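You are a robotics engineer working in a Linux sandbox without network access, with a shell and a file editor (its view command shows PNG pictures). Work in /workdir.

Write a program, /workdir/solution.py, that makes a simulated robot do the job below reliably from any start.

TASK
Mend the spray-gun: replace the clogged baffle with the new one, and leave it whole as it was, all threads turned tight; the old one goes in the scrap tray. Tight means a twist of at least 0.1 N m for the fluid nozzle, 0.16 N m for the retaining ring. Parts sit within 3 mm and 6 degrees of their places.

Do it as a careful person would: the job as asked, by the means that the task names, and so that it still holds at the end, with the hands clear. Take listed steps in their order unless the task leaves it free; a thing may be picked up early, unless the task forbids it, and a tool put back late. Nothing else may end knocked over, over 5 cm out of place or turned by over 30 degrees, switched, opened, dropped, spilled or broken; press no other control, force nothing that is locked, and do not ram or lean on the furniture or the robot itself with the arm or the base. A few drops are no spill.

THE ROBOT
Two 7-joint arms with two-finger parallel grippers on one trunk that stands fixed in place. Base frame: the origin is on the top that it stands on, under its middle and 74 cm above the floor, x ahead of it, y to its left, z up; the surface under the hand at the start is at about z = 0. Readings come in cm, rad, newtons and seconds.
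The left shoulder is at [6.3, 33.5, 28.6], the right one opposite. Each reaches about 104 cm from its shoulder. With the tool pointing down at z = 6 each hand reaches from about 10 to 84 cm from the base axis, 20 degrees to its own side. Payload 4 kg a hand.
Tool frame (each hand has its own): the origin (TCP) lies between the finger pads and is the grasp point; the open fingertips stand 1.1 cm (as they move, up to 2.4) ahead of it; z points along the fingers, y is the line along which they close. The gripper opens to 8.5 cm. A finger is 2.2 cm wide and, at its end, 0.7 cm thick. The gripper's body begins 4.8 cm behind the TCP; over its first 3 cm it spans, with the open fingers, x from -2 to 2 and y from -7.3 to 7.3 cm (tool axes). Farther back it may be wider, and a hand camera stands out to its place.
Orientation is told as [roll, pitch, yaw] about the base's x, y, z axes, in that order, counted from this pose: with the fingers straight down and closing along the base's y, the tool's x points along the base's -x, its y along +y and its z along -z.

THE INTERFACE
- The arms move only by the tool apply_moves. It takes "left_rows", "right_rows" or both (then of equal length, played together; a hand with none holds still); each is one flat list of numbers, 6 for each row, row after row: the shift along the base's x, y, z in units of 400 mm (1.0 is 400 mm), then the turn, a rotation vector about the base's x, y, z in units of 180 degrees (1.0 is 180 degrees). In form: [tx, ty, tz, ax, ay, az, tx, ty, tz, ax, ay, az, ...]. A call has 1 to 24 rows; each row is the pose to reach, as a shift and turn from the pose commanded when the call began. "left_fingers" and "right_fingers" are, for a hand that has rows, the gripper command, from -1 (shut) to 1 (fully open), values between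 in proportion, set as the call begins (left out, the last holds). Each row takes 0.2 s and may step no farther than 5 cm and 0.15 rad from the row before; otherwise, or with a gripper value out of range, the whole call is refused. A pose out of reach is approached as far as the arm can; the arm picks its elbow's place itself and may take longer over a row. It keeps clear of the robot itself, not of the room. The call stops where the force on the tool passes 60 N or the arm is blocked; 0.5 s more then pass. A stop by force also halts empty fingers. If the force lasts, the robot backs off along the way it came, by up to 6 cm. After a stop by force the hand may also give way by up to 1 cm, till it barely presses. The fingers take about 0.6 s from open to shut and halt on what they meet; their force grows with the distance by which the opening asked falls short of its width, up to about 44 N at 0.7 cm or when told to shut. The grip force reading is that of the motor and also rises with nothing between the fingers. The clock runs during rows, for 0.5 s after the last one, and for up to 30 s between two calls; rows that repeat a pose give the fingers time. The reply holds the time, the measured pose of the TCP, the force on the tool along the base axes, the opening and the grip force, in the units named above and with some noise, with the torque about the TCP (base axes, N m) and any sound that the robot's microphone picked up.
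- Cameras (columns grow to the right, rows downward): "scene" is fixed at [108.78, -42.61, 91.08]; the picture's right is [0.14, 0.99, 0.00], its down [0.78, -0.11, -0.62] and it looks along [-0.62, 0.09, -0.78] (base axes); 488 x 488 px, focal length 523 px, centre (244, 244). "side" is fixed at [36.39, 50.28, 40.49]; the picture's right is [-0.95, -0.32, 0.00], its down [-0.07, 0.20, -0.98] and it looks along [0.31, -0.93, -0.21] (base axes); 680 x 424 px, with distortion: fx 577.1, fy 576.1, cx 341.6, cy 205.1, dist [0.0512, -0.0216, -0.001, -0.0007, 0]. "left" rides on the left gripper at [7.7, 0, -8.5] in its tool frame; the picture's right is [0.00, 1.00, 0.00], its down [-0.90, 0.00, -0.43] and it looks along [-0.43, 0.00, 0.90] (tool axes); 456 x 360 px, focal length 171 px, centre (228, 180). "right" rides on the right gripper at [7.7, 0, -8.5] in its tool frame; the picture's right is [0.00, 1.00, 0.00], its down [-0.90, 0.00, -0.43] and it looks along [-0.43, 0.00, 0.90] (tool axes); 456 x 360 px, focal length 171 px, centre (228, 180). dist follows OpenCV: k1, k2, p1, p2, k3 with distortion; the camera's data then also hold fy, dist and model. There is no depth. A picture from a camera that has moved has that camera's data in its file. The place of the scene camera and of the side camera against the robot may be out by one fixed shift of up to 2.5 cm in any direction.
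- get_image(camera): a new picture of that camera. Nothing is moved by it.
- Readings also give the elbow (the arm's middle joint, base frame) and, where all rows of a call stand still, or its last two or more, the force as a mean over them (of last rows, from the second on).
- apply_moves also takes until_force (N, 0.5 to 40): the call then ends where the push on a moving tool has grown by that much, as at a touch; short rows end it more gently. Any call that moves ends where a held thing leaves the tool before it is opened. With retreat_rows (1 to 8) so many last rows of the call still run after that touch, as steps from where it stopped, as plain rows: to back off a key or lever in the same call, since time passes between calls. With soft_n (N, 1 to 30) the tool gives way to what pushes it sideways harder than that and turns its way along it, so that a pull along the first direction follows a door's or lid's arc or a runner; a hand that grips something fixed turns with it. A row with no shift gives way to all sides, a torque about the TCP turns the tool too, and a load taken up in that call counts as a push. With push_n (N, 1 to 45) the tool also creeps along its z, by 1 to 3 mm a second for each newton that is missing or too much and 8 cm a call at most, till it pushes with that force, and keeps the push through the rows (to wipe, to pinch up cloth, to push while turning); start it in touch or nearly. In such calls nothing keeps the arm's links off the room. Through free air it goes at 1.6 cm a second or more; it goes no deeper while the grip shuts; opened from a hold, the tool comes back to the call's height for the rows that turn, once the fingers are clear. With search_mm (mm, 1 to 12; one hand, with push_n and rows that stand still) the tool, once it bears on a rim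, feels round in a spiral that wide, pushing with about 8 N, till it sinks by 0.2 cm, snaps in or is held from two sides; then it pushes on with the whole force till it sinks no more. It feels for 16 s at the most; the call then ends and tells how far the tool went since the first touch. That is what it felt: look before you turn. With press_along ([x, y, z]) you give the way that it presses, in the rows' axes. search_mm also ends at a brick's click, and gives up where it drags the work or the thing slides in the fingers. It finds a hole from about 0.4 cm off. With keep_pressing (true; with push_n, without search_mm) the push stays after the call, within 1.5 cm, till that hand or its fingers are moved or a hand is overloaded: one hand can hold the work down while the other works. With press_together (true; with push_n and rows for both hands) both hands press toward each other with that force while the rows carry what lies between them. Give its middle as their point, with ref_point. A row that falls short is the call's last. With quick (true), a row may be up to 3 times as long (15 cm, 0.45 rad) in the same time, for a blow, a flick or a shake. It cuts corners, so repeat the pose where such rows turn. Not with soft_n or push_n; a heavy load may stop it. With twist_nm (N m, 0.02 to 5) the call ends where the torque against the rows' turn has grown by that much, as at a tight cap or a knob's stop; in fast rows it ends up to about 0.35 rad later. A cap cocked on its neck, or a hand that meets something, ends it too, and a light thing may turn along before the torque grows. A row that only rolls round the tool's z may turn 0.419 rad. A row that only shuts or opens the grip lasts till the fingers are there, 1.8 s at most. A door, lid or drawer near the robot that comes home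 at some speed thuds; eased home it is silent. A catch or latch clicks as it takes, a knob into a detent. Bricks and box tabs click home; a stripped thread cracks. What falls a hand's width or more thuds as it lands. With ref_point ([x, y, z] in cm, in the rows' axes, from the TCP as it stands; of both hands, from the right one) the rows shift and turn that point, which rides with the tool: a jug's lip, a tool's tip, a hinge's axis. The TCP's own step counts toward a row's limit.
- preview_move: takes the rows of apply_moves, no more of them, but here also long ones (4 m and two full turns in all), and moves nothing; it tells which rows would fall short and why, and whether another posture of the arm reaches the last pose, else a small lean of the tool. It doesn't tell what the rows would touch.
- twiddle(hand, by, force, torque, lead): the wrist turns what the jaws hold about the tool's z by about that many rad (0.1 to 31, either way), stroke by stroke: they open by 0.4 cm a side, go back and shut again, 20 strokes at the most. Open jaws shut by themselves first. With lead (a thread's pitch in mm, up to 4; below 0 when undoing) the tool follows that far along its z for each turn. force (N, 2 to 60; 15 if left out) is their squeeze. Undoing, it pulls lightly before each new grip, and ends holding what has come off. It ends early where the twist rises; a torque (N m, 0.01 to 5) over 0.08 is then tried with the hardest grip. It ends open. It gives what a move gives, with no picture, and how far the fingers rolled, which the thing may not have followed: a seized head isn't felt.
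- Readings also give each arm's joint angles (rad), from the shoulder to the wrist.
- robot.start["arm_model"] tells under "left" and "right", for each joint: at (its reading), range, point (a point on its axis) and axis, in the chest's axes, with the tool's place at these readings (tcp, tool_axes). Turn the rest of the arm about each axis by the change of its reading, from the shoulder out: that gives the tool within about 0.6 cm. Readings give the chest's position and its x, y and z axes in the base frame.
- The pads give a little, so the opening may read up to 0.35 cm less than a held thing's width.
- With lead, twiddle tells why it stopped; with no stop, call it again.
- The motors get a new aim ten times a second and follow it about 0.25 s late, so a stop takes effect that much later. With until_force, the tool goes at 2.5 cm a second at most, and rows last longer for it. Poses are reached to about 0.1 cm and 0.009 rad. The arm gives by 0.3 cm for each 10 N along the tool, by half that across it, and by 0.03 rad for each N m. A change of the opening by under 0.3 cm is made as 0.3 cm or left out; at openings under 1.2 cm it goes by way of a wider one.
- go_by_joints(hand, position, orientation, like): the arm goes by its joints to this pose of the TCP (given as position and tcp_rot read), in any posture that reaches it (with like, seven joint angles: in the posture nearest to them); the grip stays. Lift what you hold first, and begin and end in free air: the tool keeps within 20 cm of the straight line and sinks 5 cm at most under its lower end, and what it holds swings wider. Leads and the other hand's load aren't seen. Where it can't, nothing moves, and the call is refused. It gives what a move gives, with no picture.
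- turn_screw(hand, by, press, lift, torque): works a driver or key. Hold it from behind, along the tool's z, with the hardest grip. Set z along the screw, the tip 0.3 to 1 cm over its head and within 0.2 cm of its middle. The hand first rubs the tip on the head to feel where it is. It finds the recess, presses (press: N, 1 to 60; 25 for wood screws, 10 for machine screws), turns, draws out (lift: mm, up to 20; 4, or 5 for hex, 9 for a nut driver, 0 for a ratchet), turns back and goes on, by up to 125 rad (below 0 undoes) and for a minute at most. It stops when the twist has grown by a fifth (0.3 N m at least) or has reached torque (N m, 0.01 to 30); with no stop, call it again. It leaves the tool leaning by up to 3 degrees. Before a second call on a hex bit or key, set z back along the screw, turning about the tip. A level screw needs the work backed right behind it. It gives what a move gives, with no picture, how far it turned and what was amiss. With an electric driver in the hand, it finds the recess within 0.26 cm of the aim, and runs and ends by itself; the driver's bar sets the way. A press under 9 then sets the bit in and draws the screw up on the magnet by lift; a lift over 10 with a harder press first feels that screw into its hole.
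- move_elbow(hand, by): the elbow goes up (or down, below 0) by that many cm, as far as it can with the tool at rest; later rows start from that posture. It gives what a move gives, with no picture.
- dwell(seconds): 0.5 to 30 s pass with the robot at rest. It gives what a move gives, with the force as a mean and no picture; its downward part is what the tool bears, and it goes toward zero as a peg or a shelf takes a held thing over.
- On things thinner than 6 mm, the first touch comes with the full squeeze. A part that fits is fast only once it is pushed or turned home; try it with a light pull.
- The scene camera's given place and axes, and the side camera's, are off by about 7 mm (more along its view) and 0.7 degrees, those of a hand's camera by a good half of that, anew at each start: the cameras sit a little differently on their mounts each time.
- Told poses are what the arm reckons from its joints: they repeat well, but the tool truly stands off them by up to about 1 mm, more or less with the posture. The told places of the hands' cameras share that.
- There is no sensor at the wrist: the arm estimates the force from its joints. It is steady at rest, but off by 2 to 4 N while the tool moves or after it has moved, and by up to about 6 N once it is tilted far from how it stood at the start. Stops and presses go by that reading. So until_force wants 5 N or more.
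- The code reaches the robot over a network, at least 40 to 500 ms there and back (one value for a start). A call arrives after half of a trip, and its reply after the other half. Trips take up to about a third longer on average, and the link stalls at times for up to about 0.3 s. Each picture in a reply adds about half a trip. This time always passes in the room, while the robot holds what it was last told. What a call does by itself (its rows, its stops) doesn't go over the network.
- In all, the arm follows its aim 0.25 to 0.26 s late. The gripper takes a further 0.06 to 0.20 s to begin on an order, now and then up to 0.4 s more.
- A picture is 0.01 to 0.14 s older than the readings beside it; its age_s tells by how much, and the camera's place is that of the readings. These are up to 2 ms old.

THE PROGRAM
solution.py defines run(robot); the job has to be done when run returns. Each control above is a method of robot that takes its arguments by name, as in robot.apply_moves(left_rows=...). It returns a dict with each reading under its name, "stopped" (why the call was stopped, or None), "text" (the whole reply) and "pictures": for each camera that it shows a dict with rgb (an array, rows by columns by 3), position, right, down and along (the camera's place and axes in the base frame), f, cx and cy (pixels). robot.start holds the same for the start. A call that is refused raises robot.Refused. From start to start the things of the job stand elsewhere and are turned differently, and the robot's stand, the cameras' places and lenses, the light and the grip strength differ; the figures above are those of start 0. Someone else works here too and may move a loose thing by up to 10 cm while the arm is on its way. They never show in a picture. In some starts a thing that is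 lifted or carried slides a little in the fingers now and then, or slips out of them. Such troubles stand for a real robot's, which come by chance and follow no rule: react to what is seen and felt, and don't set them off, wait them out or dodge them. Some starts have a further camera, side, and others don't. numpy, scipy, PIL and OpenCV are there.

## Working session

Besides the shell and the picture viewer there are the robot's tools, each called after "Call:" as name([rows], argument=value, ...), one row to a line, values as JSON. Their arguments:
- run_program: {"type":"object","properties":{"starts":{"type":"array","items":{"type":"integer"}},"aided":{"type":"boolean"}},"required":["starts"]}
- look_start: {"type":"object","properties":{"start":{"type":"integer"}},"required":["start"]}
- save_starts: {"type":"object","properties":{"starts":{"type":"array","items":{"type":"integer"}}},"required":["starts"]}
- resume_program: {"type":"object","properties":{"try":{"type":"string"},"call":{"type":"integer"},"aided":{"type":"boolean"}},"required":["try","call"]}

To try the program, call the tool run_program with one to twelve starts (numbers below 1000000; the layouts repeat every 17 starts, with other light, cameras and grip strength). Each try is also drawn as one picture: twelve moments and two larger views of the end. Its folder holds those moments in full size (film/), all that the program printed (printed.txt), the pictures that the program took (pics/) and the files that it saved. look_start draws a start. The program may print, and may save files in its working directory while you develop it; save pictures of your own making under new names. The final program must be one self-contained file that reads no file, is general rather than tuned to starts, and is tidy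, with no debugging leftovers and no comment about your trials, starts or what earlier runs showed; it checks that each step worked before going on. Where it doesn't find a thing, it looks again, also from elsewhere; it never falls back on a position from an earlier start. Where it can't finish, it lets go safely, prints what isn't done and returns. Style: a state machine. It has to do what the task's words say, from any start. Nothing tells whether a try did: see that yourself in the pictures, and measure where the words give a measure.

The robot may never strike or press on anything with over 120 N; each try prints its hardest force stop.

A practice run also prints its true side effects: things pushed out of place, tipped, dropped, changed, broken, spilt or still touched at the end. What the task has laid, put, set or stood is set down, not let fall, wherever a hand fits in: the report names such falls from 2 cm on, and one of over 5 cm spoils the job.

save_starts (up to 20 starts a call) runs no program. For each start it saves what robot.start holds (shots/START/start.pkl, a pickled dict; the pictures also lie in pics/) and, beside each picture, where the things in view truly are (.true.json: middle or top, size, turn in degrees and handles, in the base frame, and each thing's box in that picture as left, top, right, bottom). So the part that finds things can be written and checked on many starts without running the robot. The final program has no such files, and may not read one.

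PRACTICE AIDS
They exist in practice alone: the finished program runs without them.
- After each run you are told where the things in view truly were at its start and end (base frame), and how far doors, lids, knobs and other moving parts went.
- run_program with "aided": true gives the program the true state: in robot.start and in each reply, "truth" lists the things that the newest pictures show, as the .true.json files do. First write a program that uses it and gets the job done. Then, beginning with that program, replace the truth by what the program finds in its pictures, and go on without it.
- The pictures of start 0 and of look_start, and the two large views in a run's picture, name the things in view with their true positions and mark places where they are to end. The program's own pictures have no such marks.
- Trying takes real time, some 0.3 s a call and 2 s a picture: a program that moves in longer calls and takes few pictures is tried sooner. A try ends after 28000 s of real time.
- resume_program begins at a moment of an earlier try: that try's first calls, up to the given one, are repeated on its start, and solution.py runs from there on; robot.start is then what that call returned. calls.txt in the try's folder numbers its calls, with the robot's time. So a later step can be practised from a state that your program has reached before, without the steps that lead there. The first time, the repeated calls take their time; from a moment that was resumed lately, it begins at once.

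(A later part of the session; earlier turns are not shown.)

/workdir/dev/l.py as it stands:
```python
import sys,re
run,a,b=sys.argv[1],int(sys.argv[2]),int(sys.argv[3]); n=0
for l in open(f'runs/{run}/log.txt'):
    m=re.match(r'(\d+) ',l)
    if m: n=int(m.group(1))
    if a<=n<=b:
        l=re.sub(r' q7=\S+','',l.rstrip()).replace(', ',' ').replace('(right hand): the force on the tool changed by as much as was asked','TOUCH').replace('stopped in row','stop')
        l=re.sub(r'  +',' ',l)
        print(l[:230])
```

```bash
cd /workdir && sed -n 421,900p src/d_job.py; cat dev/mk.sh; cat dev/wrap.py
```

```text
            view.cover(box.corners)
        tints = [BLUE, DARK, -DARK] if thing.tint is None else [thing.tint]
        for x, y, _ in spots(views, tints, thing.radius, Box(self.board, -46, 46, -23, 18, 1.2, 1.2)):
            place = np.array([x, y, self.ground(x, y) if thing in self.parts else BOARD_Z])
            found += [self.match(thing, thing.shape.resting(axes, place), views, max(0.25 * thing.radius, 0.4))
                      for axes in thing.attitudes()]
        pose, score = best((pose, score * 0.8 ** sum(apart(pose, doubt) < 1 for doubt in self.doubted))
                           for pose, score in found if score > 0.55)
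        if pose:
            thing.pose, thing.mounted = pose, pose.z > HEAD_Z - 1
        return pose is not None

    def seek(self, thing):
        """Look for a thing from two sides: first where the hand is, then elsewhere over the board."""
        arm = self.arm
        for lookout in [arm.aim] + [self.board @ Pose([x, y, 0]) for x, y in ((-18, 0), (18, 0), (0, -12), (0, 8))]:
            views = []
            for turn in (-90 * DEG, 90 * DEG):
                self.travel(upright(lookout.place, arm.middle_yaw(lookout) + turn).at_height(SEARCH_Z),
                            None if arm.held_width else WIDE_OPEN)
                arm.raise_elbow()
                views.append(self.look())
            gun_seen = self.follow_gun(views)
            if gun_seen if thing is self.seat else self.notice(thing, views):
                return
        raise Stuck(f"the {thing.name} is not to be seen")

    def follow_gun(self, views):
        """See whether the gun has been moved, and with it all that is on it; True if it is in sight."""
        guesses = [self.gun.shifted([x, y, 0]) for x, y in product(range(-8, 9, 4), repeat=2)]
        pose, score = best_fit(PLATE, guesses, views, leeway((1.5, 1.5, 0), (0, 0, 8)))
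        if score > 0.8 and (apart(pose, self.gun) > 0.7 or abs(wrap(pose.yaw - self.gun.yaw)) > 3 * DEG):
            for thing in self.parts + [self.seat]:
                if thing.mounted:
                    thing.pose = pose @ self.gun.inverse() @ thing.pose
            self.gun = pose
        return score > 0.8

    def horn_error(self):
        """Look at the head: by how much the cap is turned from how it stood."""
        self.travel(upright(self.gun.place, self.work_yaw()).at_height(21), self.ring.width + PLAY)
        view = self.look()
        for part in (self.ring, self.cap):
            self.expect(part, view, 0.2)
        return wrap(self.cap.pose.yaw - self.gun.yaw - self.cap_yaw, np.pi)

    # The room on the board

    def gun_boxes(self):
        return [Box(self.gun, *bounds) for bounds in GUN_BOXES]

    def part_boxes(self, without):
        return [Box(part.pose, *[-part.radius, part.radius] * 2, 0, 2 * part.shape.middle[2])
                for part in self.parts if part.pose and not part.mounted and part is not without]

    def grounds(self):
        """What a part can lie on: the board, the gun's plate, the block and the tray's floor."""
        return [Box(self.board, -36, 36, -16, 16, -5, 0),
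                Box(self.gun, -5.5, 12.5, -6, 6, -5, PLATE_Z - BOARD_Z),
                Box(self.block.pose, -2.5, 2.5, -2.5, 2.5, -5, BLOCK_Z - BOARD_Z),
                Box(self.tray.pose, -5.5, 5.5, -4.3, 4.3, -5, TRAY_FLOOR_Z - BOARD_Z)]

    def ground(self, x, y):
        return max((box.corners[:, 2].max() for box in self.grounds() if box.clearance([x, y, 0]) < 0), default=0.0)

    def obstacles(self):
        """What else the hand must keep off while it handles the part."""
        leaflet = Box(self.board, -60, 60, 18, 60, -5, 26)
        walls = [Box(self.tray.pose, x - dx, x + dx, y - dy, y + dy, 0, 2.5) for side in (-1, 1)
                 for x, y, dx, dy in ((5.3 * side, 0, 0.2, 4.3), (0, 4.1 * side, 5.5, 0.2))]
        return self.gun_boxes() + self.part_boxes(self.part) + walls + [leaflet] + self.clutter

    def free_spots(self):
        """A few places on the board with room all round, the nearest to the gun first."""
        obstacles = self.obstacles() + self.grounds()[1:]

        def merit(local):
            place = self.board.carry(local)
            room = min(*(box.clearance(place) for box in obstacles), 36 - abs(local[0]), 16 - abs(local[1]), 7.0)
            return room - 0.05 * np.linalg.norm(place - self.gun.carry(5 * AHEAD))

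        chosen = []
        for local in sorted(product(range(-30, 31), range(-12, 13), [0]), key=merit, reverse=True):
            spot = self.board @ Pose(local)
            if all(apart(spot, other) > 6 for other in chosen) and self.arm.reaches(spot.at_height(TRAVEL_Z)):
                chosen.append(spot)
        return chosen[:4]

    def roomiest(self, choices):
        """Of choices, each with a hand pose and a cost, the one in reach with the most room for its cost."""
        outline, obstacles = hand_outline(self.part.width + PLAY), self.obstacles() + self.grounds()

        def merit(choice):
            hand, cost = choices[choice]
            points = hand.carry(outline)
            rooms = np.array([box.clearance(points) for box in obstacles])
            return (np.minimum(rooms, 2) + 10 * np.minimum(rooms, 0.2)).sum() - cost

        reached = [choice for choice, (hand, _) in choices.items()
                   if self.arm.reaches(hand) and abs(self.arm.swing(hand)) <= Arm.SWING]
        if not reached:
            raise Stuck(f"the place of the {self.part.name} is out of reach")
        return max(reached, key=merit)

    # Poses of the hand

    def work_yaw(self):
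        """The hand's yaw at the gun: the fingers close along the gun, with the wrist near its middle."""
        middle = self.arm.middle_yaw(self.gun)
        return middle + wrap(self.gun.yaw + 90 * DEG - middle, np.pi)

    def yaws(self, pose):
        yaws = self.work_yaw() + np.arange(24) * 15 * DEG
        return yaws[np.abs(wrap(yaws - self.arm.middle_yaw(pose))) <= Arm.SWING]

    def choose_grip(self, part):
        """The hand's yaw and lean for taking the part, best in line with it."""
        if part.mounted:
            if part.thread and self.errand is not State.TIGHTEN:
                return self.arm.middle_yaw(part.pose) - 120 * DEG, 0
            return self.work_yaw(), 0
        random = np.random.default_rng(self.repeats(State.GRIP))
        choices = {}
        for yaw, lean in product(self.yaws(part.pose), LEANS):
            hand = self.hand_at(part, yaw, lean)
            if abs(wrap(hand.yaw - yaw)) <= 7.5 * DEG:
                needed = -(hand.inverse() @ part.pose).lean
                beyond = abs(needed - np.clip(needed, LEANS[0], LEANS[-1]))
                cost = (0.3 * abs(wrap(yaw - self.work_yaw())) + 0.3 * abs(needed) + 4 * (abs(needed) > 10 * DEG)
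                        + 4 * (beyond > 5 * DEG) + 4 * (beyond > 100 * DEG))
                choices[yaw, lean] = hand, cost + 0.3 * self.repeats(State.GRIP) * random.random()
        return self.roomiest(choices)

    def hand_at(self, part, yaw, lean):
        """The hand's pose for gripping a part, at the nearest yaw that suits its shape."""
        pose, axis = part.pose, part.pose.axes[:, 2]
        if abs(axis[2]) < 0.9:
            yaw += wrap(np.arctan2(axis[1], axis[0]) - yaw, np.pi)
        elif part.period:
            yaw += wrap(pose.yaw + 90 * DEG - yaw, min(part.period, 90 * DEG))
        hand, length = leaning(yaw, lean), finger_length(part.width)
        if lean == 0 and pose.tilt < 10 * DEG:
            return hand.shifted(pose.carry(part.reach * UP))
        hand = hand.shifted(pose.carry(1.1 * part.shape.middle)) @ Pose((length - 0.45) * UP)
        tips = hand.carry(rectangle(-length, -1.1, 1.1, 0))[:, 2].min()
        return hand.shifted(max(pose.carry(part.shape.points)[:, 2].min() + 0.3 - tips, 0) * UP)

    def lean_for(self, tilt):
        """The hand's lean that brings the held part nearest to a tilt."""
        lean = np.clip(wrap(tilt - self.hold.lean), LEANS[0] - 4 * DEG, LEANS[-1] + 4 * DEG)
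        return lean * (abs(lean) > 2.5 * DEG)

    def hand_over(self, goal, yaw, tilt=0.0):
        """The hand's pose that rests the held part on goal."""
        hand = leaning(yaw, self.lean_for(tilt))
        held = hand @ self.hold
        return hand.shifted(self.part.shape.resting(held.axes, goal.place).place - held.place)

    # Handling

    def travel(self, hand, gap=None):
        """Go to a pose in free air: upright over the top of the gun, unless it is close by."""
        arm, here = self.arm, self.arm.aim
        if apart(here, hand) > 3.5 or abs(here.z - hand.z) > 8 or np.abs(here.axes - hand.axes).max() > 0.35:
            if here.z < TRAVEL_Z - 1.6:
                if here.tilt > 10 * DEG:
                    arm.move(arm.drawn_in(here.shifted(4 * UP)))
                arm.move(arm.drawn_in(upright(here.place, here.yaw).at_height(TRAVEL_Z)))
            if hand.z < TRAVEL_Z - 1.6:
                arm.move(arm.drawn_in(upright(hand.place, hand.yaw).at_height(TRAVEL_Z)), gap)
        arm.move(arm.drawn_in(hand), gap)

    def wind(self, angle, spare=0.0, **options):
        """Turn the gripped part along its thread, with a new grip whenever the wrist runs out.

        spare is how much of the wrist's range must be left at the end.
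        """
        arm, part, sense, left = self.arm, self.part, np.sign(angle), abs(angle)
        while left > 1e-3:
            room = Arm.SWING - sense * arm.wrist
            if room < min(left + spare, 100 * DEG):
                sixth = 60 * DEG
                back = sixth * min(np.ceil((left + spare - room) / sixth), (2 * Arm.SWING - room + 10 * DEG) // sixth)
                arm.open(part.width + PLAY)
                if not (arm.roll(-sense * back) and arm.close(part.width)):
                    raise Lost
                continue
            stroke, before = sense * min(left, room), arm.wrist
            ended = arm.roll(stroke, stroke / TURN * part.pitch, **options)
            turned = stroke if ended else arm.wrist - before
            part.undone += turned
            part.pose = (part.pose @ leaning(turned, 0)).at_height(part.level)
            left = left - abs(stroke) if ended else 0

    def comes_off(self):
        """Pull lightly on the gripped part; if it holds, go back."""
        start, z = self.arm.aim, self.arm.pose.z
        self.arm.go(start.at_height(z + 1.0), step=0.1, until_force=9)
        if self.arm.pose.z > z + 0.6:
            return True
        self.arm.go(start.at_height(z))
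        return False

    def insert(self, goal, yaw, entry):
        """Lower the part to goal past the height entry, feeling for the way where it meets a rim."""
        arm, hand = self.arm, self.hand_over(goal, yaw)
        clear = hand.shifted((entry - goal.z + 0.6) * UP)
        height = clear.z
        for peck in PECKS:
            aim = hand @ Pose(peck)
            arm.move(aim.at_height(height))
            arm.touch(aim.shifted(-0.7 * UP))
            if arm.pose.z < hand.z + 0.35:
                return True
            height = arm.pose.z + 0.5
        arm.move(clear)
        return False

    def set_down(self, spot, yaw, tilt):
        hand = self.hand_over(spot, yaw, tilt)
        self.arm.move(hand.shifted(1.2 * UP))
        for _ in range(3):
            self.arm.touch(hand.shifted(-0.8 * UP))
            if self.arm.pose.z < hand.z + 0.4:
                break
        self.let_go(spot.z)

    def let_go(self, z):
        """Open the fingers and see that the part stands there, with its foot at height z."""
        arm, part = self.arm, self.part
        pose = arm.pose @ self.hold
        part.pose = upright(pose.place, pose.yaw).at_height(z)
        arm.open(part.width + PLAY)
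        if max(pose.tilt, arm.pose.tilt) > 10 * DEG:    # it may have come to rest any way up
            raise Lost
        self.expect(part, self.look(), 0.25)


def run(robot):
    Job(robot).run()
#!/bin/sh
cd /workdir; cat src/a_head.py src/b_see.py src/c_arm.py src/d_job.py "$@" > solution.py; python -c "import solution" && wc -l solution.py; rm -rf __pycache__


# ---- development logging (not part of the final program)
import pickle, time, traceback
class Spy:
    def __init__(self, robot):
        self.r=robot; self.start=robot.start; self.Refused=robot.Refused
        self.log=open('log.txt','w'); self.n=0; self.truth={}; self.shots=[]; self.job=None; self.state=''
        self.note(robot.start)
    def p(self,*a): print(*a,file=self.log)
    def note(self,reply):
        j=self.job
        for t in reply.get('truth') or []:
            o=self.truth.get(t['name']); self.truth[t['name']]=t
            if 'centre' not in t: continue
            if j and j.arm and j.arm.held_width and j.part and t['name']==j.part.name:
                if 'right_position' in reply:
                    h=Pose(reply['right_position'],Rotation.from_euler('xyz',reply['right_tcp_rot']).as_matrix())
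                    self.p('      H',t['name'],h.inverse().carry(t['centre']).round(2),'tilt',t['tilt'],'yaw',round(wrap(t['yaw']-h.yaw/DEG,360)),t['yaw'],'at',t['centre'][:2],t['foot_top_z'])
            elif o and (np.abs(np.array(o['centre'])-t['centre']).max()>0.15 or abs(wrap(o['yaw']-t['yaw'],360))>1.5 or abs(o['tilt']-t['tilt'])>1):
                self.p('      MOVED',t['name'],o['centre'],o['yaw'],'->',t['centre'],t['yaw'],'tilt',t['tilt'])
    def apply_moves(self,**k):
        r=self.r.apply_moves(**k); self.n+=1
        side='right' if 'right_rows' in k else 'left'; rows=k[side+'_rows']
        extra=[l[:90] for l in r['text'].split('\n') if not l.startswith(('left_','right_','chest','time_s','truth','right joints','left joints'))]
        who='/'.join(f.name for f in traceback.extract_stack()[-6:-2] if f.name not in('run','go','w'))
        self.p(f"{self.n} [{who}] t={r['time_s']} d={(np.array(rows[-6:-3])*40).round(2)} {rows[-1]*180:.0f} p={r[side+'_position']} e={(np.array(r[side+'_tcp_rot'])/DEG).round(1)} F={r[side+'_contact_force']} Mz={r[side+'_moment'][2]} gap={r[side+'_finger_gap']} q7={r[side+'_joint angles'][6]}",*extra)
        self.note(r); return r
    def move_elbow(self,**k):
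        r=self.r.move_elbow(**k); self.n+=1; self.p(self.n,'elbow',r['right_joint angles'],r['right_position']); return r
    def get_image(self,camera):
        r=self.r.get_image(camera=camera); self.n+=1; self.p(self.n,'pic',len(self.shots),camera); self.note(r)
        j=self.job
        self.shots.append(dict(tag=self.state,cam=camera,pic=r['pictures'][camera],truth=dict(self.truth),fits=[],gap=j.arm.gap if j.arm else 0))
        return r
def run(robot):
    global fit
    np.set_printoptions(suppress=True,precision=2,linewidth=200)
    spy=Spy(robot); job=spy.job=Job(spy); t0=time.time(); trail=[]
    names={id(v):k for k,v in globals().items() if isinstance(v,Shape)}
    fit0=fit; last=[None]
    def fit(shape,guess,views,*a,**k):
        pose,score=fit0(shape,guess,views,*a,**k); last[0]=(pose,score)
        for v in views:
            if hasattr(v,'shot') and len(views)<3: v.shot['fits'].append((names.get(id(shape)),pose.place,pose.axes,score))
        return pose,score
    reg=Eye.register
    def register(self,view):
        reg(self,view)
        if not hasattr(view,'shot'): view.shot=spy.shots[-1]
        view.shot.update(camera=(view.camera.place,view.camera.axes),hand=(view.hand.place,view.hand.axes))
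    Eye.register=register
    cal=Eye.calibrate
    def calibrate(self,*a):
        r=cal(self,*a); e=self.told_mount.inverse()@self.mount
        spy.p('   CAL',r,e.place,Rotation.from_matrix(e.axes).as_rotvec()/DEG,self.told_mount.place,self.told_shift); return r
    Eye.calibrate=calibrate
    def hook(name,after):
        f=getattr(job,name)
        def w(*a,**k):
            try: r=f(*a,**k)
            except Lost: after(False,*a); raise
            after(True if r is None else r,*a); return r
        setattr(job,name,w)
    def vs(thing):
        t=spy.truth.get(thing.name)
        return f"true {t['centre']} yaw {t['yaw']} tilt {t['tilt']}" if t else ''
    def s_after(r,thing,view,*a):
        pose,score=last[0]
        spy.p('   SIGHT',thing.name,r,f'score {score:.2f}',pose.carry(thing.shape.middle),f'yaw {pose.yaw/DEG:.1f} tilt {pose.tilt/DEG:.0f}','tint',np.array([view.contrast(pose.carry(thing.shape.points),t) for t in (BLUE,GREEN,RED,BRASS,DARK)]),vs(thing))
    hook('expect',s_after)
    cands=[]
    hook('match',lambda r,*a: cands.append(r))
    n0=job.notice
    def notice(thing,views):
        cands.clear(); t=time.time()
        world={k:(v.pose.place,v.pose.axes,v.mounted) for k,v in vars(job).items() if isinstance(v,Thing) and v.pose and k not in('part','missing')}
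        spy.shots[-1].setdefault('notice',[]).append(dict(thing=thing.name,n=len(views),world=world,gun=(job.gun.place,job.gun.axes),board=(job.board.place,job.board.axes)))
        r=n0(thing,views); top=[]
        for p,sc in sorted(cands,key=lambda c:-c[1]):
            if all(np.linalg.norm(p.place-q.place)>1 for q,_ in top): top.append((p,sc))
        spy.p('   NOTICE',thing.name,r,thing.pose and (thing.pose.carry(thing.shape.middle),thing.pose.axes[:,2]),vs(thing),f'{time.time()-t:.0f}s')
        spy.p('      CANDS',*[f'{sc:.2f}@{p.carry(thing.shape.middle).round(1)}/{p.tilt/DEG:.0f}' for p,sc in top[:4]])
        return r
    job.notice=notice
    hook('look',lambda r: r and job.arm.held_width and spy.p('   HOLD mid',job.hold.carry(job.part.shape.middle),f'lean {job.hold.lean/DEG:.0f} yaw {job.hold.yaw/DEG:.1f} score {last[0][1]:.2f}'))
    hook('follow_gun',lambda r,v: spy.p('   GUN',r,job.gun.place,round(job.gun.yaw/DEG,1),max(round(f[3],2) for f in spy.shots[-1]['fits'] if f[0]=='PLATE')))
    for s in State:
        if s is State.DONE: continue
        def w(f=getattr(job,s.name.lower()),s=s):
            spy.state=f"{s.name} {job.part.name if job.part else ''}"; spy.p('==',spy.state)
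            trail.append('|' if s is State.NEXT_STEP else s.name[:3].lower()+('' if s.name in('GRIP','LIFT') else str(spy.n))); return f()
        setattr(job,s.name.lower(),w)
    try:
        if 'prepare' in globals(): prepare(job,spy)
        job.run()
    except Exception: spy.p(traceback.format_exc()); print(traceback.format_exc()[-160:])
    finally:
        print(' '.join(t for t in trail if t not in('gri','lif')),f'real {time.time()-t0:.0f}')
        if spy.truth:
            for c in ('right','scene'): spy.get_image(c)
            print({k[:9]:(t['centre'],t['yaw'],t['tilt']) for k,t in spy.truth.items() if k in('fluid nozzle','clogged baffle','new baffle')})
        pickle.dump(spy.shots,open('shots.pkl','wb')); spy.log.close()
```

```bash
cd /workdir && dev/mk.sh dev/wrap.py && cat dev/smoke.py && timeout 550 python dev/smoke.py | tail -20
```

```text
1331 solution.py
# runs solution.py against a kinematic stand-in, to catch slips of the pen
import pickle,sys,os,numpy as np
sys.dont_write_bytecode=True; sys.path.insert(0,'/workdir'); import solution as S
from scipy.spatial.transform import Rotation
start=pickle.load(open('shots/9/start.pkl','rb')); shots=pickle.load(open('runs/010_start9/shots.pkl','rb'))
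os.makedirs('/tmp/smoke',exist_ok=True); os.chdir('/tmp/smoke')
J=[]; i0=S.Job.__init__
def init(self,r): i0(self,r); J.append(self)
S.Job.__init__=init
f0=S.fit
S.fit=lambda shape,guess,views,ways,*a:(guess,1.5+f0(shape,guess,views,ways,*a,blurs=(1,))[1]*0) if J[0].part else f0(shape,guess,views,ways,*a)
c0=S.View.contrast; S.View.contrast=lambda s,*a: c0(s,*a)+(9 if J[0].part else 0)
fg=S.Job.follow_gun
def follow(self,v):
    g=self.gun; P=[(t,t.pose) for t in self.parts+[self.seat]]; fg(self,v); self.gun=g
    for t,p in P: t.pose=p
    return True
S.Job.follow_gun=follow
n0=S.Job.notice; fall=[]
def notice(self,t,v):
    p=t.pose; r=n0(self,t,v)
    if self.part:
        t.pose=fall.pop() if fall else R.left; t.mounted=False
    return r
S.Job.notice=notice
class R:
    class Refused(Exception): pass
    def __init__(s):
        s.start=start; s.st={k:v for k,v in start.items() if k.startswith(('left','right'))}; s.k=0; s.t=0; s.dropped=set()
    def reply(s,stop=None): s.t+=1; return dict(s.st,stopped=stop,text='',time_s=s.t)
    def move_elbow(s,**k): return s.reply()
    def get_image(s,camera):
        if not J[0].arm: return dict(pictures=start['pictures'])
        s.k+=1; p=dict(shots[min(s.k-1,6)]['pic'])
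        if s.k>7:
            c=(J[0].arm.pose@J[0].eye.told_mount).shifted(J[0].eye.told_shift); p.update(position=c.place,right=c.axes[:,0],down=c.axes[:,1],along=c.axes[:,2])
        else: J[0].arm.pose=S.Pose(*shots[s.k-1]['hand'])
        return dict(pictures={camera:p})
    def apply_moves(s,**k):
        d='right' if 'right_rows' in k else 'left'; j=J[0]
        rows=np.reshape(k[d+'_rows'],(-1,6))*([40]*3+[np.pi]*3); assert len(rows)<=24
        prev=np.vstack([np.zeros(6),rows[:-1]])
        assert np.linalg.norm((rows-prev)[:,:3],axis=1).max()<5
        a=(Rotation.from_rotvec(rows[:,3:])*Rotation.from_rotvec(prev[:,3:]).inv()).as_rotvec()
        assert np.linalg.norm(a,axis=1).max()<(.419 if abs(a[:,:2]).max()<1e-9 else .15)
        stop=None; sh=rows[-1,:3].copy()
        if k.get('until_force')==6: sh[2]=min(sh[2]+.7,0); stop='touch'
        if k.get('until_force')==9 and j.part.undone<j.part.thread: sh*=.2; stop='touch'
        p=np.array(s.st[d+'_position']); az=lambda p:np.arctan2(p[1]-(33 if d=='left' else -33),p[0]-6)
        q=list(s.st[d+'_joint angles']); q[6]+=(a[:,2].sum()-az(p+sh)+az(p))*(1 if d=='right' else -1); assert abs(q[6])<3.6,q
        s.st.update({d+'_position':(p+sh).round(2).tolist(),d+'_joint angles':q,d+'_tcp_rot':(Rotation.from_rotvec(rows[-1,3:])*Rotation.from_euler('xyz',s.st[d+'_tcp_rot'])).as_euler('xyz')})
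        if d+'_fingers' in k:
            s.st[d+'_finger_gap']=(k[d+'_fingers']+1)*4.25 or j.part.width
            if j.hold: R.left=j.arm.pose@j.hold
        s.st[d+'_moment']=[0,0,.8 if j.part and j.part.undone<-.3 else 0]
        if 'drop' in sys.argv and j.part and j.arm.held_width and sh[2]>8 and j.part not in s.dropped:
            s.dropped.add(j.part); s.st[d+'_finger_gap']=0; stop='left'
            A=list(j.part.attitudes()); fall.append(j.part.shape.resting(A[-1 if j.part is j.ring else 3],np.array([60,-22,1.2])))
        return s.reply(stop)
S.run(R())
Done: the new baffle is in, both threads are tight and the old baffle is in the tray.
fin0 sur4 | uns26 par41 par45 par49 par53 par57 | par72 par76 par80 par84 par88 | uns103 res126 | scr142 | mou160 | mou176 | tig188 | mou240 | mou255 | ali264 | tig271 | ins311 real 44
```

Call:
run_program(starts=[0,9], aided=true)

```text
start 0: the program ran to its end; ended at 573 s after 334 calls; force stops 0; side effects: none; picture: runs/015_start0/film.png
truly, at the start (base frame, cm): new baffle middle [66.9, -32.8, 1.7], turned -32.0 degrees; air cap middle [54.1, -37.1, 16.8], turned 135.0 degrees; retaining ring middle [54.1, -37.1, 14.7], turned 135.0 degrees; gun scrap top [70.3, -51.6, 1.6], turned 164.0 degrees
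truly, at the end (base frame, cm): new baffle middle [66.9, -32.8, 1.7], turned -32.0 degrees; air cap middle [41.7, -16.8, 2.9], turned 136.0 degrees; fluid nozzle middle [59.2, -24.6, 3.3], turned 75.0 degrees; retaining ring middle [52.1, -17.6, 2.5], turned 68.0 degrees; clogged baffle middle [54.2, -37.2, 14.7], turned 135.0 degrees; gun scrap top [70.3, -51.6, 1.6], turned 164.0 degrees; clamped spray gun middle [51.3, -34.3, 7.7], turned 135.0 degrees; spray gun work board middle [55.6, -33.6, 1.3], turned 135.0 degrees; scrap tray middle [70.3, -51.6, 2.5], turned 164.0 degrees
Not done: the step REST keeps failing. Left to do or to check: rest the fluid nozzle, scrap the clogged baffle, mount the new baffle, mount the fluid nozzle, tighten the fluid nozzle, mount the air cap, mount the retaining ring, align the air cap, tighten the retaining ring.
fin0 sur4 | uns26 par50 | par66 | uns81 res109 res132 res153 res174 res195 res216 res237 res258 res279 res300 par321 real 1159
{'new baffl': ([66.9, -32.8, 1.7], -32.0, 0), 'fluid noz': ([59.2, -24.6, 3.3], 75.0, 0), 'clogged b': ([54.2, -37.2, 14.7], 135.0, 0)}

start 9: the program ran to its end; ended at 939 s after 615 calls; force stops 0; side effects: none; picture: runs/015_start9/film.png
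truly, at the start (base frame, cm): new baffle middle [59.5, -50.4, 1.7], turned 98.0 degrees; air cap middle [54.1, -37.1, 16.8], turned 135.0 degrees; retaining ring middle [54.1, -37.1, 14.7], turned 135.0 degrees; gun scrap top [67.9, -57.3, 1.6], turned 135.0 degrees; leaflet middle [38.0, -61.0, 13.3], turned 141.0 degrees; clamped spray gun middle [51.2, -34.2, 7.7], turned 135.0 degrees
truly, at the end (base frame, cm): new baffle middle [53.8, -37.3, 14.7], turned 155.0 degrees; air cap middle [53.8, -37.3, 16.8], turned 132.0 degrees; retaining ring middle [53.9, -37.3, 14.7], turned -67.0 degrees; clogged baffle middle [68.0, -57.1, 2.1], turned 120.0 degrees; gun scrap top [67.8, -57.3, 1.6], turned 135.0 degrees; clamped spray gun middle [51.0, -34.4, 7.7], turned 134.0 degrees; spray gun work board middle [55.4, -33.6, 1.3], turned 135.0 degrees; leaflet middle [38.0, -61.0, 13.3], turned 141.0 degrees; scrap tray middle [67.8, -57.3, 2.5], turned 135.0 degrees
Done: the new baffle is in, both threads are tight and the old baffle is in the tray.
fin0 sur4 | uns26 par50 | par65 | uns80 res108 | scr124 | mou142 | mou158 | tig171 mou182 tig198 | sea373 mou389 | mou404 | ali412 | tig419 mou430 tig443 | ins608 real 2158
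{'new baffl': ([53.8, -37.3, 14.7], 155.0, 0), 'fluid noz': ([53.9, -37.3, 15.4], -63.0, 0), 'clogged b': ([68.0, -57.1, 2.1], 120.0, 0)}
```

```bash
cd /workdir && grep -nE "NOTICE|CANDS|CAL" runs/015_start0/log.txt | cut -c1-220; python dev/l.py 015_start0 109 133 | cut -c1-200
```

```text
24:   CAL (array([ 54.03, -37.15,  16.4 ]), np.float64(0.35445809435450804)) [-0.38 -0.1  -0.34] [-0.02 -0.35 -0.11] [-7.69 -0.    8.36] [ 0.09 -0.05  0.  ]
25:   NOTICE nozzle's block True (array([ 42.91, -31.11,   1.85]), array([0., 0., 1.]))  5s
26:      CANDS 1.47@[ 42.9 -31.1   1.8]/0 1.43@[ 39.3 -27.6   1.8]/0 0.63@[ 40.7 -28.9   1.8]/0 0.38@[ 42.3 -29.1   1.8]/0
27:   NOTICE scrap tray True (array([ 70.26, -51.53,   2.45]), array([0., 0., 1.])) true [70.3, -51.6, 2.5] yaw 164.0 tilt 0 3s
28:      CANDS 1.59@[ 70.3 -51.5   2.4]/0 0.86@[ 68.8 -52.3   2.4]/0 0.36@[ 76.5 -26.1   2.4]/0 0.30@[ 78.1 -26.1   2.4]/0
29:   NOTICE new baffle True (array([ 66.82, -32.78,   1.7 ]), array([0., 0., 1.])) true [66.9, -32.8, 1.7] yaw -32.0 tilt 0 8s
30:      CANDS 1.79@[ 66.8 -32.8   1.7]/0 0.86@[ 67.  -32.9   2.7]/104 0.77@[ 68.2 -56.    2.8]/78 0.70@[ 70.7 -56.7   2.8]/78
109 [lift] t=266.6 d=[0. 0. 0.8] -0 p=[54.03 -37.12 20.19] e=[ -0.3 -0.1 -17. ] F=[-1.0 -0.6 -1.7] Mz=-0.14 gap=1.64
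 H fluid nozzle [ 0.06 0.05 -2.59] tilt 1 yaw -150 -167.0 at [54.1 -37.1] [15.5 19.7]
== REST fluid nozzle
110 [rest/travel/move] t=267.9 d=[0. 0. 3.3] -0 p=[53.99 -37.16 23.48] e=[ -0.2 -0.1 -17. ] F=[-0.3 -0.1 -0.3] Mz=-0.07 gap=1.64
 H fluid nozzle [ 0.08 0.1 -2.58] tilt 1 yaw -150 -167.0 at [54.1 -37.1] [18.8 23.0]
111 [rest/travel/move] t=269.6 d=[-9.39 4.32 0.01] -28 p=[44.62 -32.79 23.45] e=[ 0.2 0.2 -44.9] F=[2.0 -1.6 -0.9] Mz=-0.07 gap=1.64
 H fluid nozzle [ 0.07 0.04 -2.55] tilt 1 yaw -150 165.0 at [44.7 -32.8] [18.8 23.0]
112 [rest/travel/move] t=271.4 d=[ 0. -0.01 -14.26] 0 p=[44.64 -32.82 9.18] e=[ 0.2 0. -44.8] F=[-0.1 0.8 -1.2] Mz=0.12 gap=1.64
 H fluid nozzle [ 0.03 0.05 -2.58] tilt 0 yaw -150 165.0 at [44.7 -32.8] [4.5 8.7]
113 pic 20 right
 HOLD mid [-0.01 -0.05 -2.4 ] lean 0 yaw 91.6 score 0.86
 SIGHT nozzle's block True score 0.57 [ 43.26 -31.31 1.85] yaw -45.5 tilt 0 tint [ 0.56 0.13 0.04 -0. 0.59]
114 [rest/insert/move] t=273.1 d=[-1.33 1.53 -1.53] -0 p=[43.33 -31.31 7.76] e=[ 0.2 -0.1 -44.9] F=[-0.1 -0.4 1.0] Mz=0.01 gap=1.64
 H fluid nozzle [ 0.04 0.05 -2.56] tilt 0 yaw -150 165.0 at [43.4 -31.3] [3.1 7.3]
115 [rest/insert/touch] t=274.7 d=[-0.01 0.01 -2.72] 0 p=[43.36 -31.32 7.3] e=[ 0.2 0.1 -44.9] F=[-0.1 -1.2 1.6] Mz=0.1 gap=1.64 stop 4 TOUCH; the
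 H fluid nozzle [ 0.02 0.03 -2.6 ] tilt 0 yaw -150 165.0 at [43.4 -31.3] [2.6 6.8]
116 [rest/insert/move] t=275.7 d=[ 0.04 -0.07 0.5 ] 0 p=[43.35 -31.41 7.82] e=[ -0.2 -0.3 -44.9] F=[-0.3 -0.4 -0.9] Mz=-0.02 gap=1.64
 H fluid nozzle [ 0.02 0.05 -2.62] tilt 1 yaw -150 165.0 at [43.4 -31.4] [3.1 7.3]
117 [rest/insert/touch] t=277.5 d=[ 0.02 0.01 -2.82] 0 p=[43.31 -31.43 7.29] e=[ -0.2 -0.2 -44.9] F=[-2.4 -0.8 1.8] Mz=0.12 gap=1.64 stop 4 TOUCH; the
 H fluid nozzle [ 0.03 0.09 -2.59] tilt 1 yaw -150 165.0 at [43.4 -31.4] [2.6 6.8]
118 [rest/insert/move] t=278.5 d=[-0.11 0.24 0.5 ] 0 p=[43.29 -31.16 7.85] e=[ -0.1 0.1 -44.8] F=[-0.3 0.3 -0.6] Mz=-0.01 gap=1.64
 H fluid nozzle [ 0.11 0.05 -2.55] tilt 1 yaw -150 165.0 at [43.4 -31.2] [3.1 7.4]
119 [rest/insert/touch] t=280.3 d=[-0.03 -0.01 -2.82] -0 p=[43.25 -31.24 7.29] e=[ -0.1 0.4 -44.9] F=[-1.7 0.8 0.3] Mz=0.06 gap=1.64 stop 4 TOUCH; the
 H fluid nozzle [ 0.03 0.07 -2.59] tilt 1 yaw -150 165.0 at [43.3 -31.2] [2.6 6.8]
120 [rest/insert/move] t=281.3 d=[0.15 0.05 0.5 ] -0 p=[43.43 -31.15 7.78] e=[ 0.2 -0.1 -44.9] F=[-2.0 0.5 -1.2] Mz=-0.1 gap=1.64
 H fluid nozzle [ 0.01 0.07 -2.58] tilt 0 yaw -150 165.0 at [43.5 -31.1] [3.1 7.3]
121 [rest/insert/touch] t=282.9 d=[-0.01 -0.01 -2.8 ] 0 p=[43.29 -31.13 7.28] e=[ 0.2 0. -44.9] F=[0.1 0.1 1.6] Mz=0.04 gap=1.64 stop 4 TOUCH; the
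 H fluid nozzle [ 0.06 0.09 -2.58] tilt 0 yaw -150 165.0 at [43.4 -31.1] [2.6 6.8]
122 [rest/insert/move] t=283.9 d=[-0.09 -0.26 0.5 ] 0 p=[43.29 -31.36 7.81] e=[ -0.2 -0.3 -44.9] F=[0.6 -1.2 -1.0] Mz=-0.06 gap=1.64
 H fluid nozzle [ 0.09 0.06 -2.61] tilt 0 yaw -150 165.0 at [43.4 -31.4] [3.1 7.3]
123 [rest/insert/touch] t=285.6 d=[-0.03 -0.01 -2.8 ] 0 p=[43.31 -31.38 7.3] e=[ -0.2 -0.3 -44.9] F=[-0.7 -0.2 2.0] Mz=0.11 gap=1.64 stop 4 TOUCH; the
 H fluid nozzle [ 0.06 0.06 -2.6 ] tilt 1 yaw -150 165.0 at [43.4 -31.4] [2.6 6.8]
124 [rest/insert/move] t=286.7 d=[ 0.19 -0.11 0.5 ] 0 p=[43.43 -31.44 7.76] e=[ -0.2 -0.3 -44.9] F=[-1.1 -0.5 0.9] Mz=-0.17 gap=1.64
 H fluid nozzle [ 0.01 0.09 -2.56] tilt 1 yaw -150 165.0 at [43.5 -31.4] [3.1 7.3]
125 [rest/insert/touch] t=288.5 d=[ 0.02 -0.01 -2.8 ] 0 p=[43.45 -31.44 7.28] e=[ -0.1 0.4 -44.9] F=[-1.1 0.0 1.8] Mz=0.0 gap=1.64 stop 5 TOUCH; the
 H fluid nozzle [ 0.03 0.07 -2.58] tilt 1 yaw -150 165.0 at [43.5 -31.4] [2.6 6.8]
126 [rest/insert/move] t=289.5 d=[-0.35 0.35 0.5 ] -0 p=[43.14 -31.08 7.76] e=[ 0.2 -0.1 -44.9] F=[-0.6 -0.1 -0.3] Mz=-0.14 gap=1.64
 H fluid nozzle [ 0.05 0.02 -2.56] tilt 0 yaw -150 165.0 at [43.2 -31.1] [3.1 7.3]
127 [rest/insert/touch] t=291.1 d=[-0.01 -0. -2.79] -0 p=[43.14 -31.12 7.3] e=[ 0.2 0. -44.9] F=[0.3 -1.2 0.2] Mz=0.06 gap=1.64 stop 4 TOUCH; the
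 H fluid nozzle [ 0.03 0.05 -2.6 ] tilt 0 yaw -150 165.0 at [43.2 -31.1] [2.6 6.8]
128 [rest/insert/move] t=292.2 d=[ 0.46 -0.46 0.5 ] -0 p=[43.55 -31.63 7.75] e=[ -0.2 -0.3 -44.9] F=[-1.3 -0.4 -1.5] Mz=-0.21 gap=1.64
 H fluid nozzle [ 0.07 -0. -2.55] tilt 1 yaw -150 165.0 at [43.6 -31.7] [3.0 7.3]
129 [rest/insert/touch] t=294.0 d=[ 0.01 0.01 -2.8 ] 0 p=[43.65 -31.5 7.3] e=[ -0.2 -0.3 -44.9] F=[0.3 -0.2 -1.4] Mz=-0.02 gap=1.64 stop 5 TOUCH; the
 H fluid nozzle [ 0.02 0.05 -2.6 ] tilt 0 yaw -150 165.0 at [43.7 -31.5] [2.6 6.8]
130 [rest/insert/move] t=295.0 d=[-0.65 0.51 0.5 ] 0 p=[42.9 -31.11 7.74] e=[ 0.2 0.1 -44.9] F=[0.2 -0.4 -1.5] Mz=-0.07 gap=1.64
 H fluid nozzle [ 0.07 0.07 -2.54] tilt 0 yaw -150 165.0 at [43.0 -31.1] [3.1 7.3]
131 [rest/insert/touch] t=296.8 d=[ 0.03 0.04 -2.8 ] 0 p=[42.91 -31.09 7.29] e=[ 0.2 0.1 -44.9] F=[-0.7 -0.2 0.5] Mz=0.05 gap=1.64 stop 5 TOUCH; the
 H fluid nozzle [ 0.07 0.05 -2.59] tilt 0 yaw -150 165.0 at [43.0 -31.1] [2.6 6.8]
132 [rest/insert/move] t=297.8 d=[ 0.39 -0.2 0.4 ] 0 p=[43.3 -31.29 7.64] e=[ -0.2 -0.2 -45. ] F=[-1.1 0.0 -0.9] Mz=-0.08 gap=1.64
 H fluid nozzle [ 0.07 0.07 -2.54] tilt 1 yaw -150 165.0 at [43.4 -31.3] [3.0 7.2]
== REST fluid nozzle
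133 [rest/travel/move] t=298.9 d=[ 1.77 -1.76 1.51] 0 p=[44.92 -32.94 9.17] e=[ -0.2 0.1 -44.8] F=[-4.3 0.8 0.1] Mz=-0.12 gap=1.64
 H fluid nozzle [ 0.03 0.09 -2.57] tilt 1 yaw -150 165.0 at [45.0 -32.9] [4.5 8.7]
```

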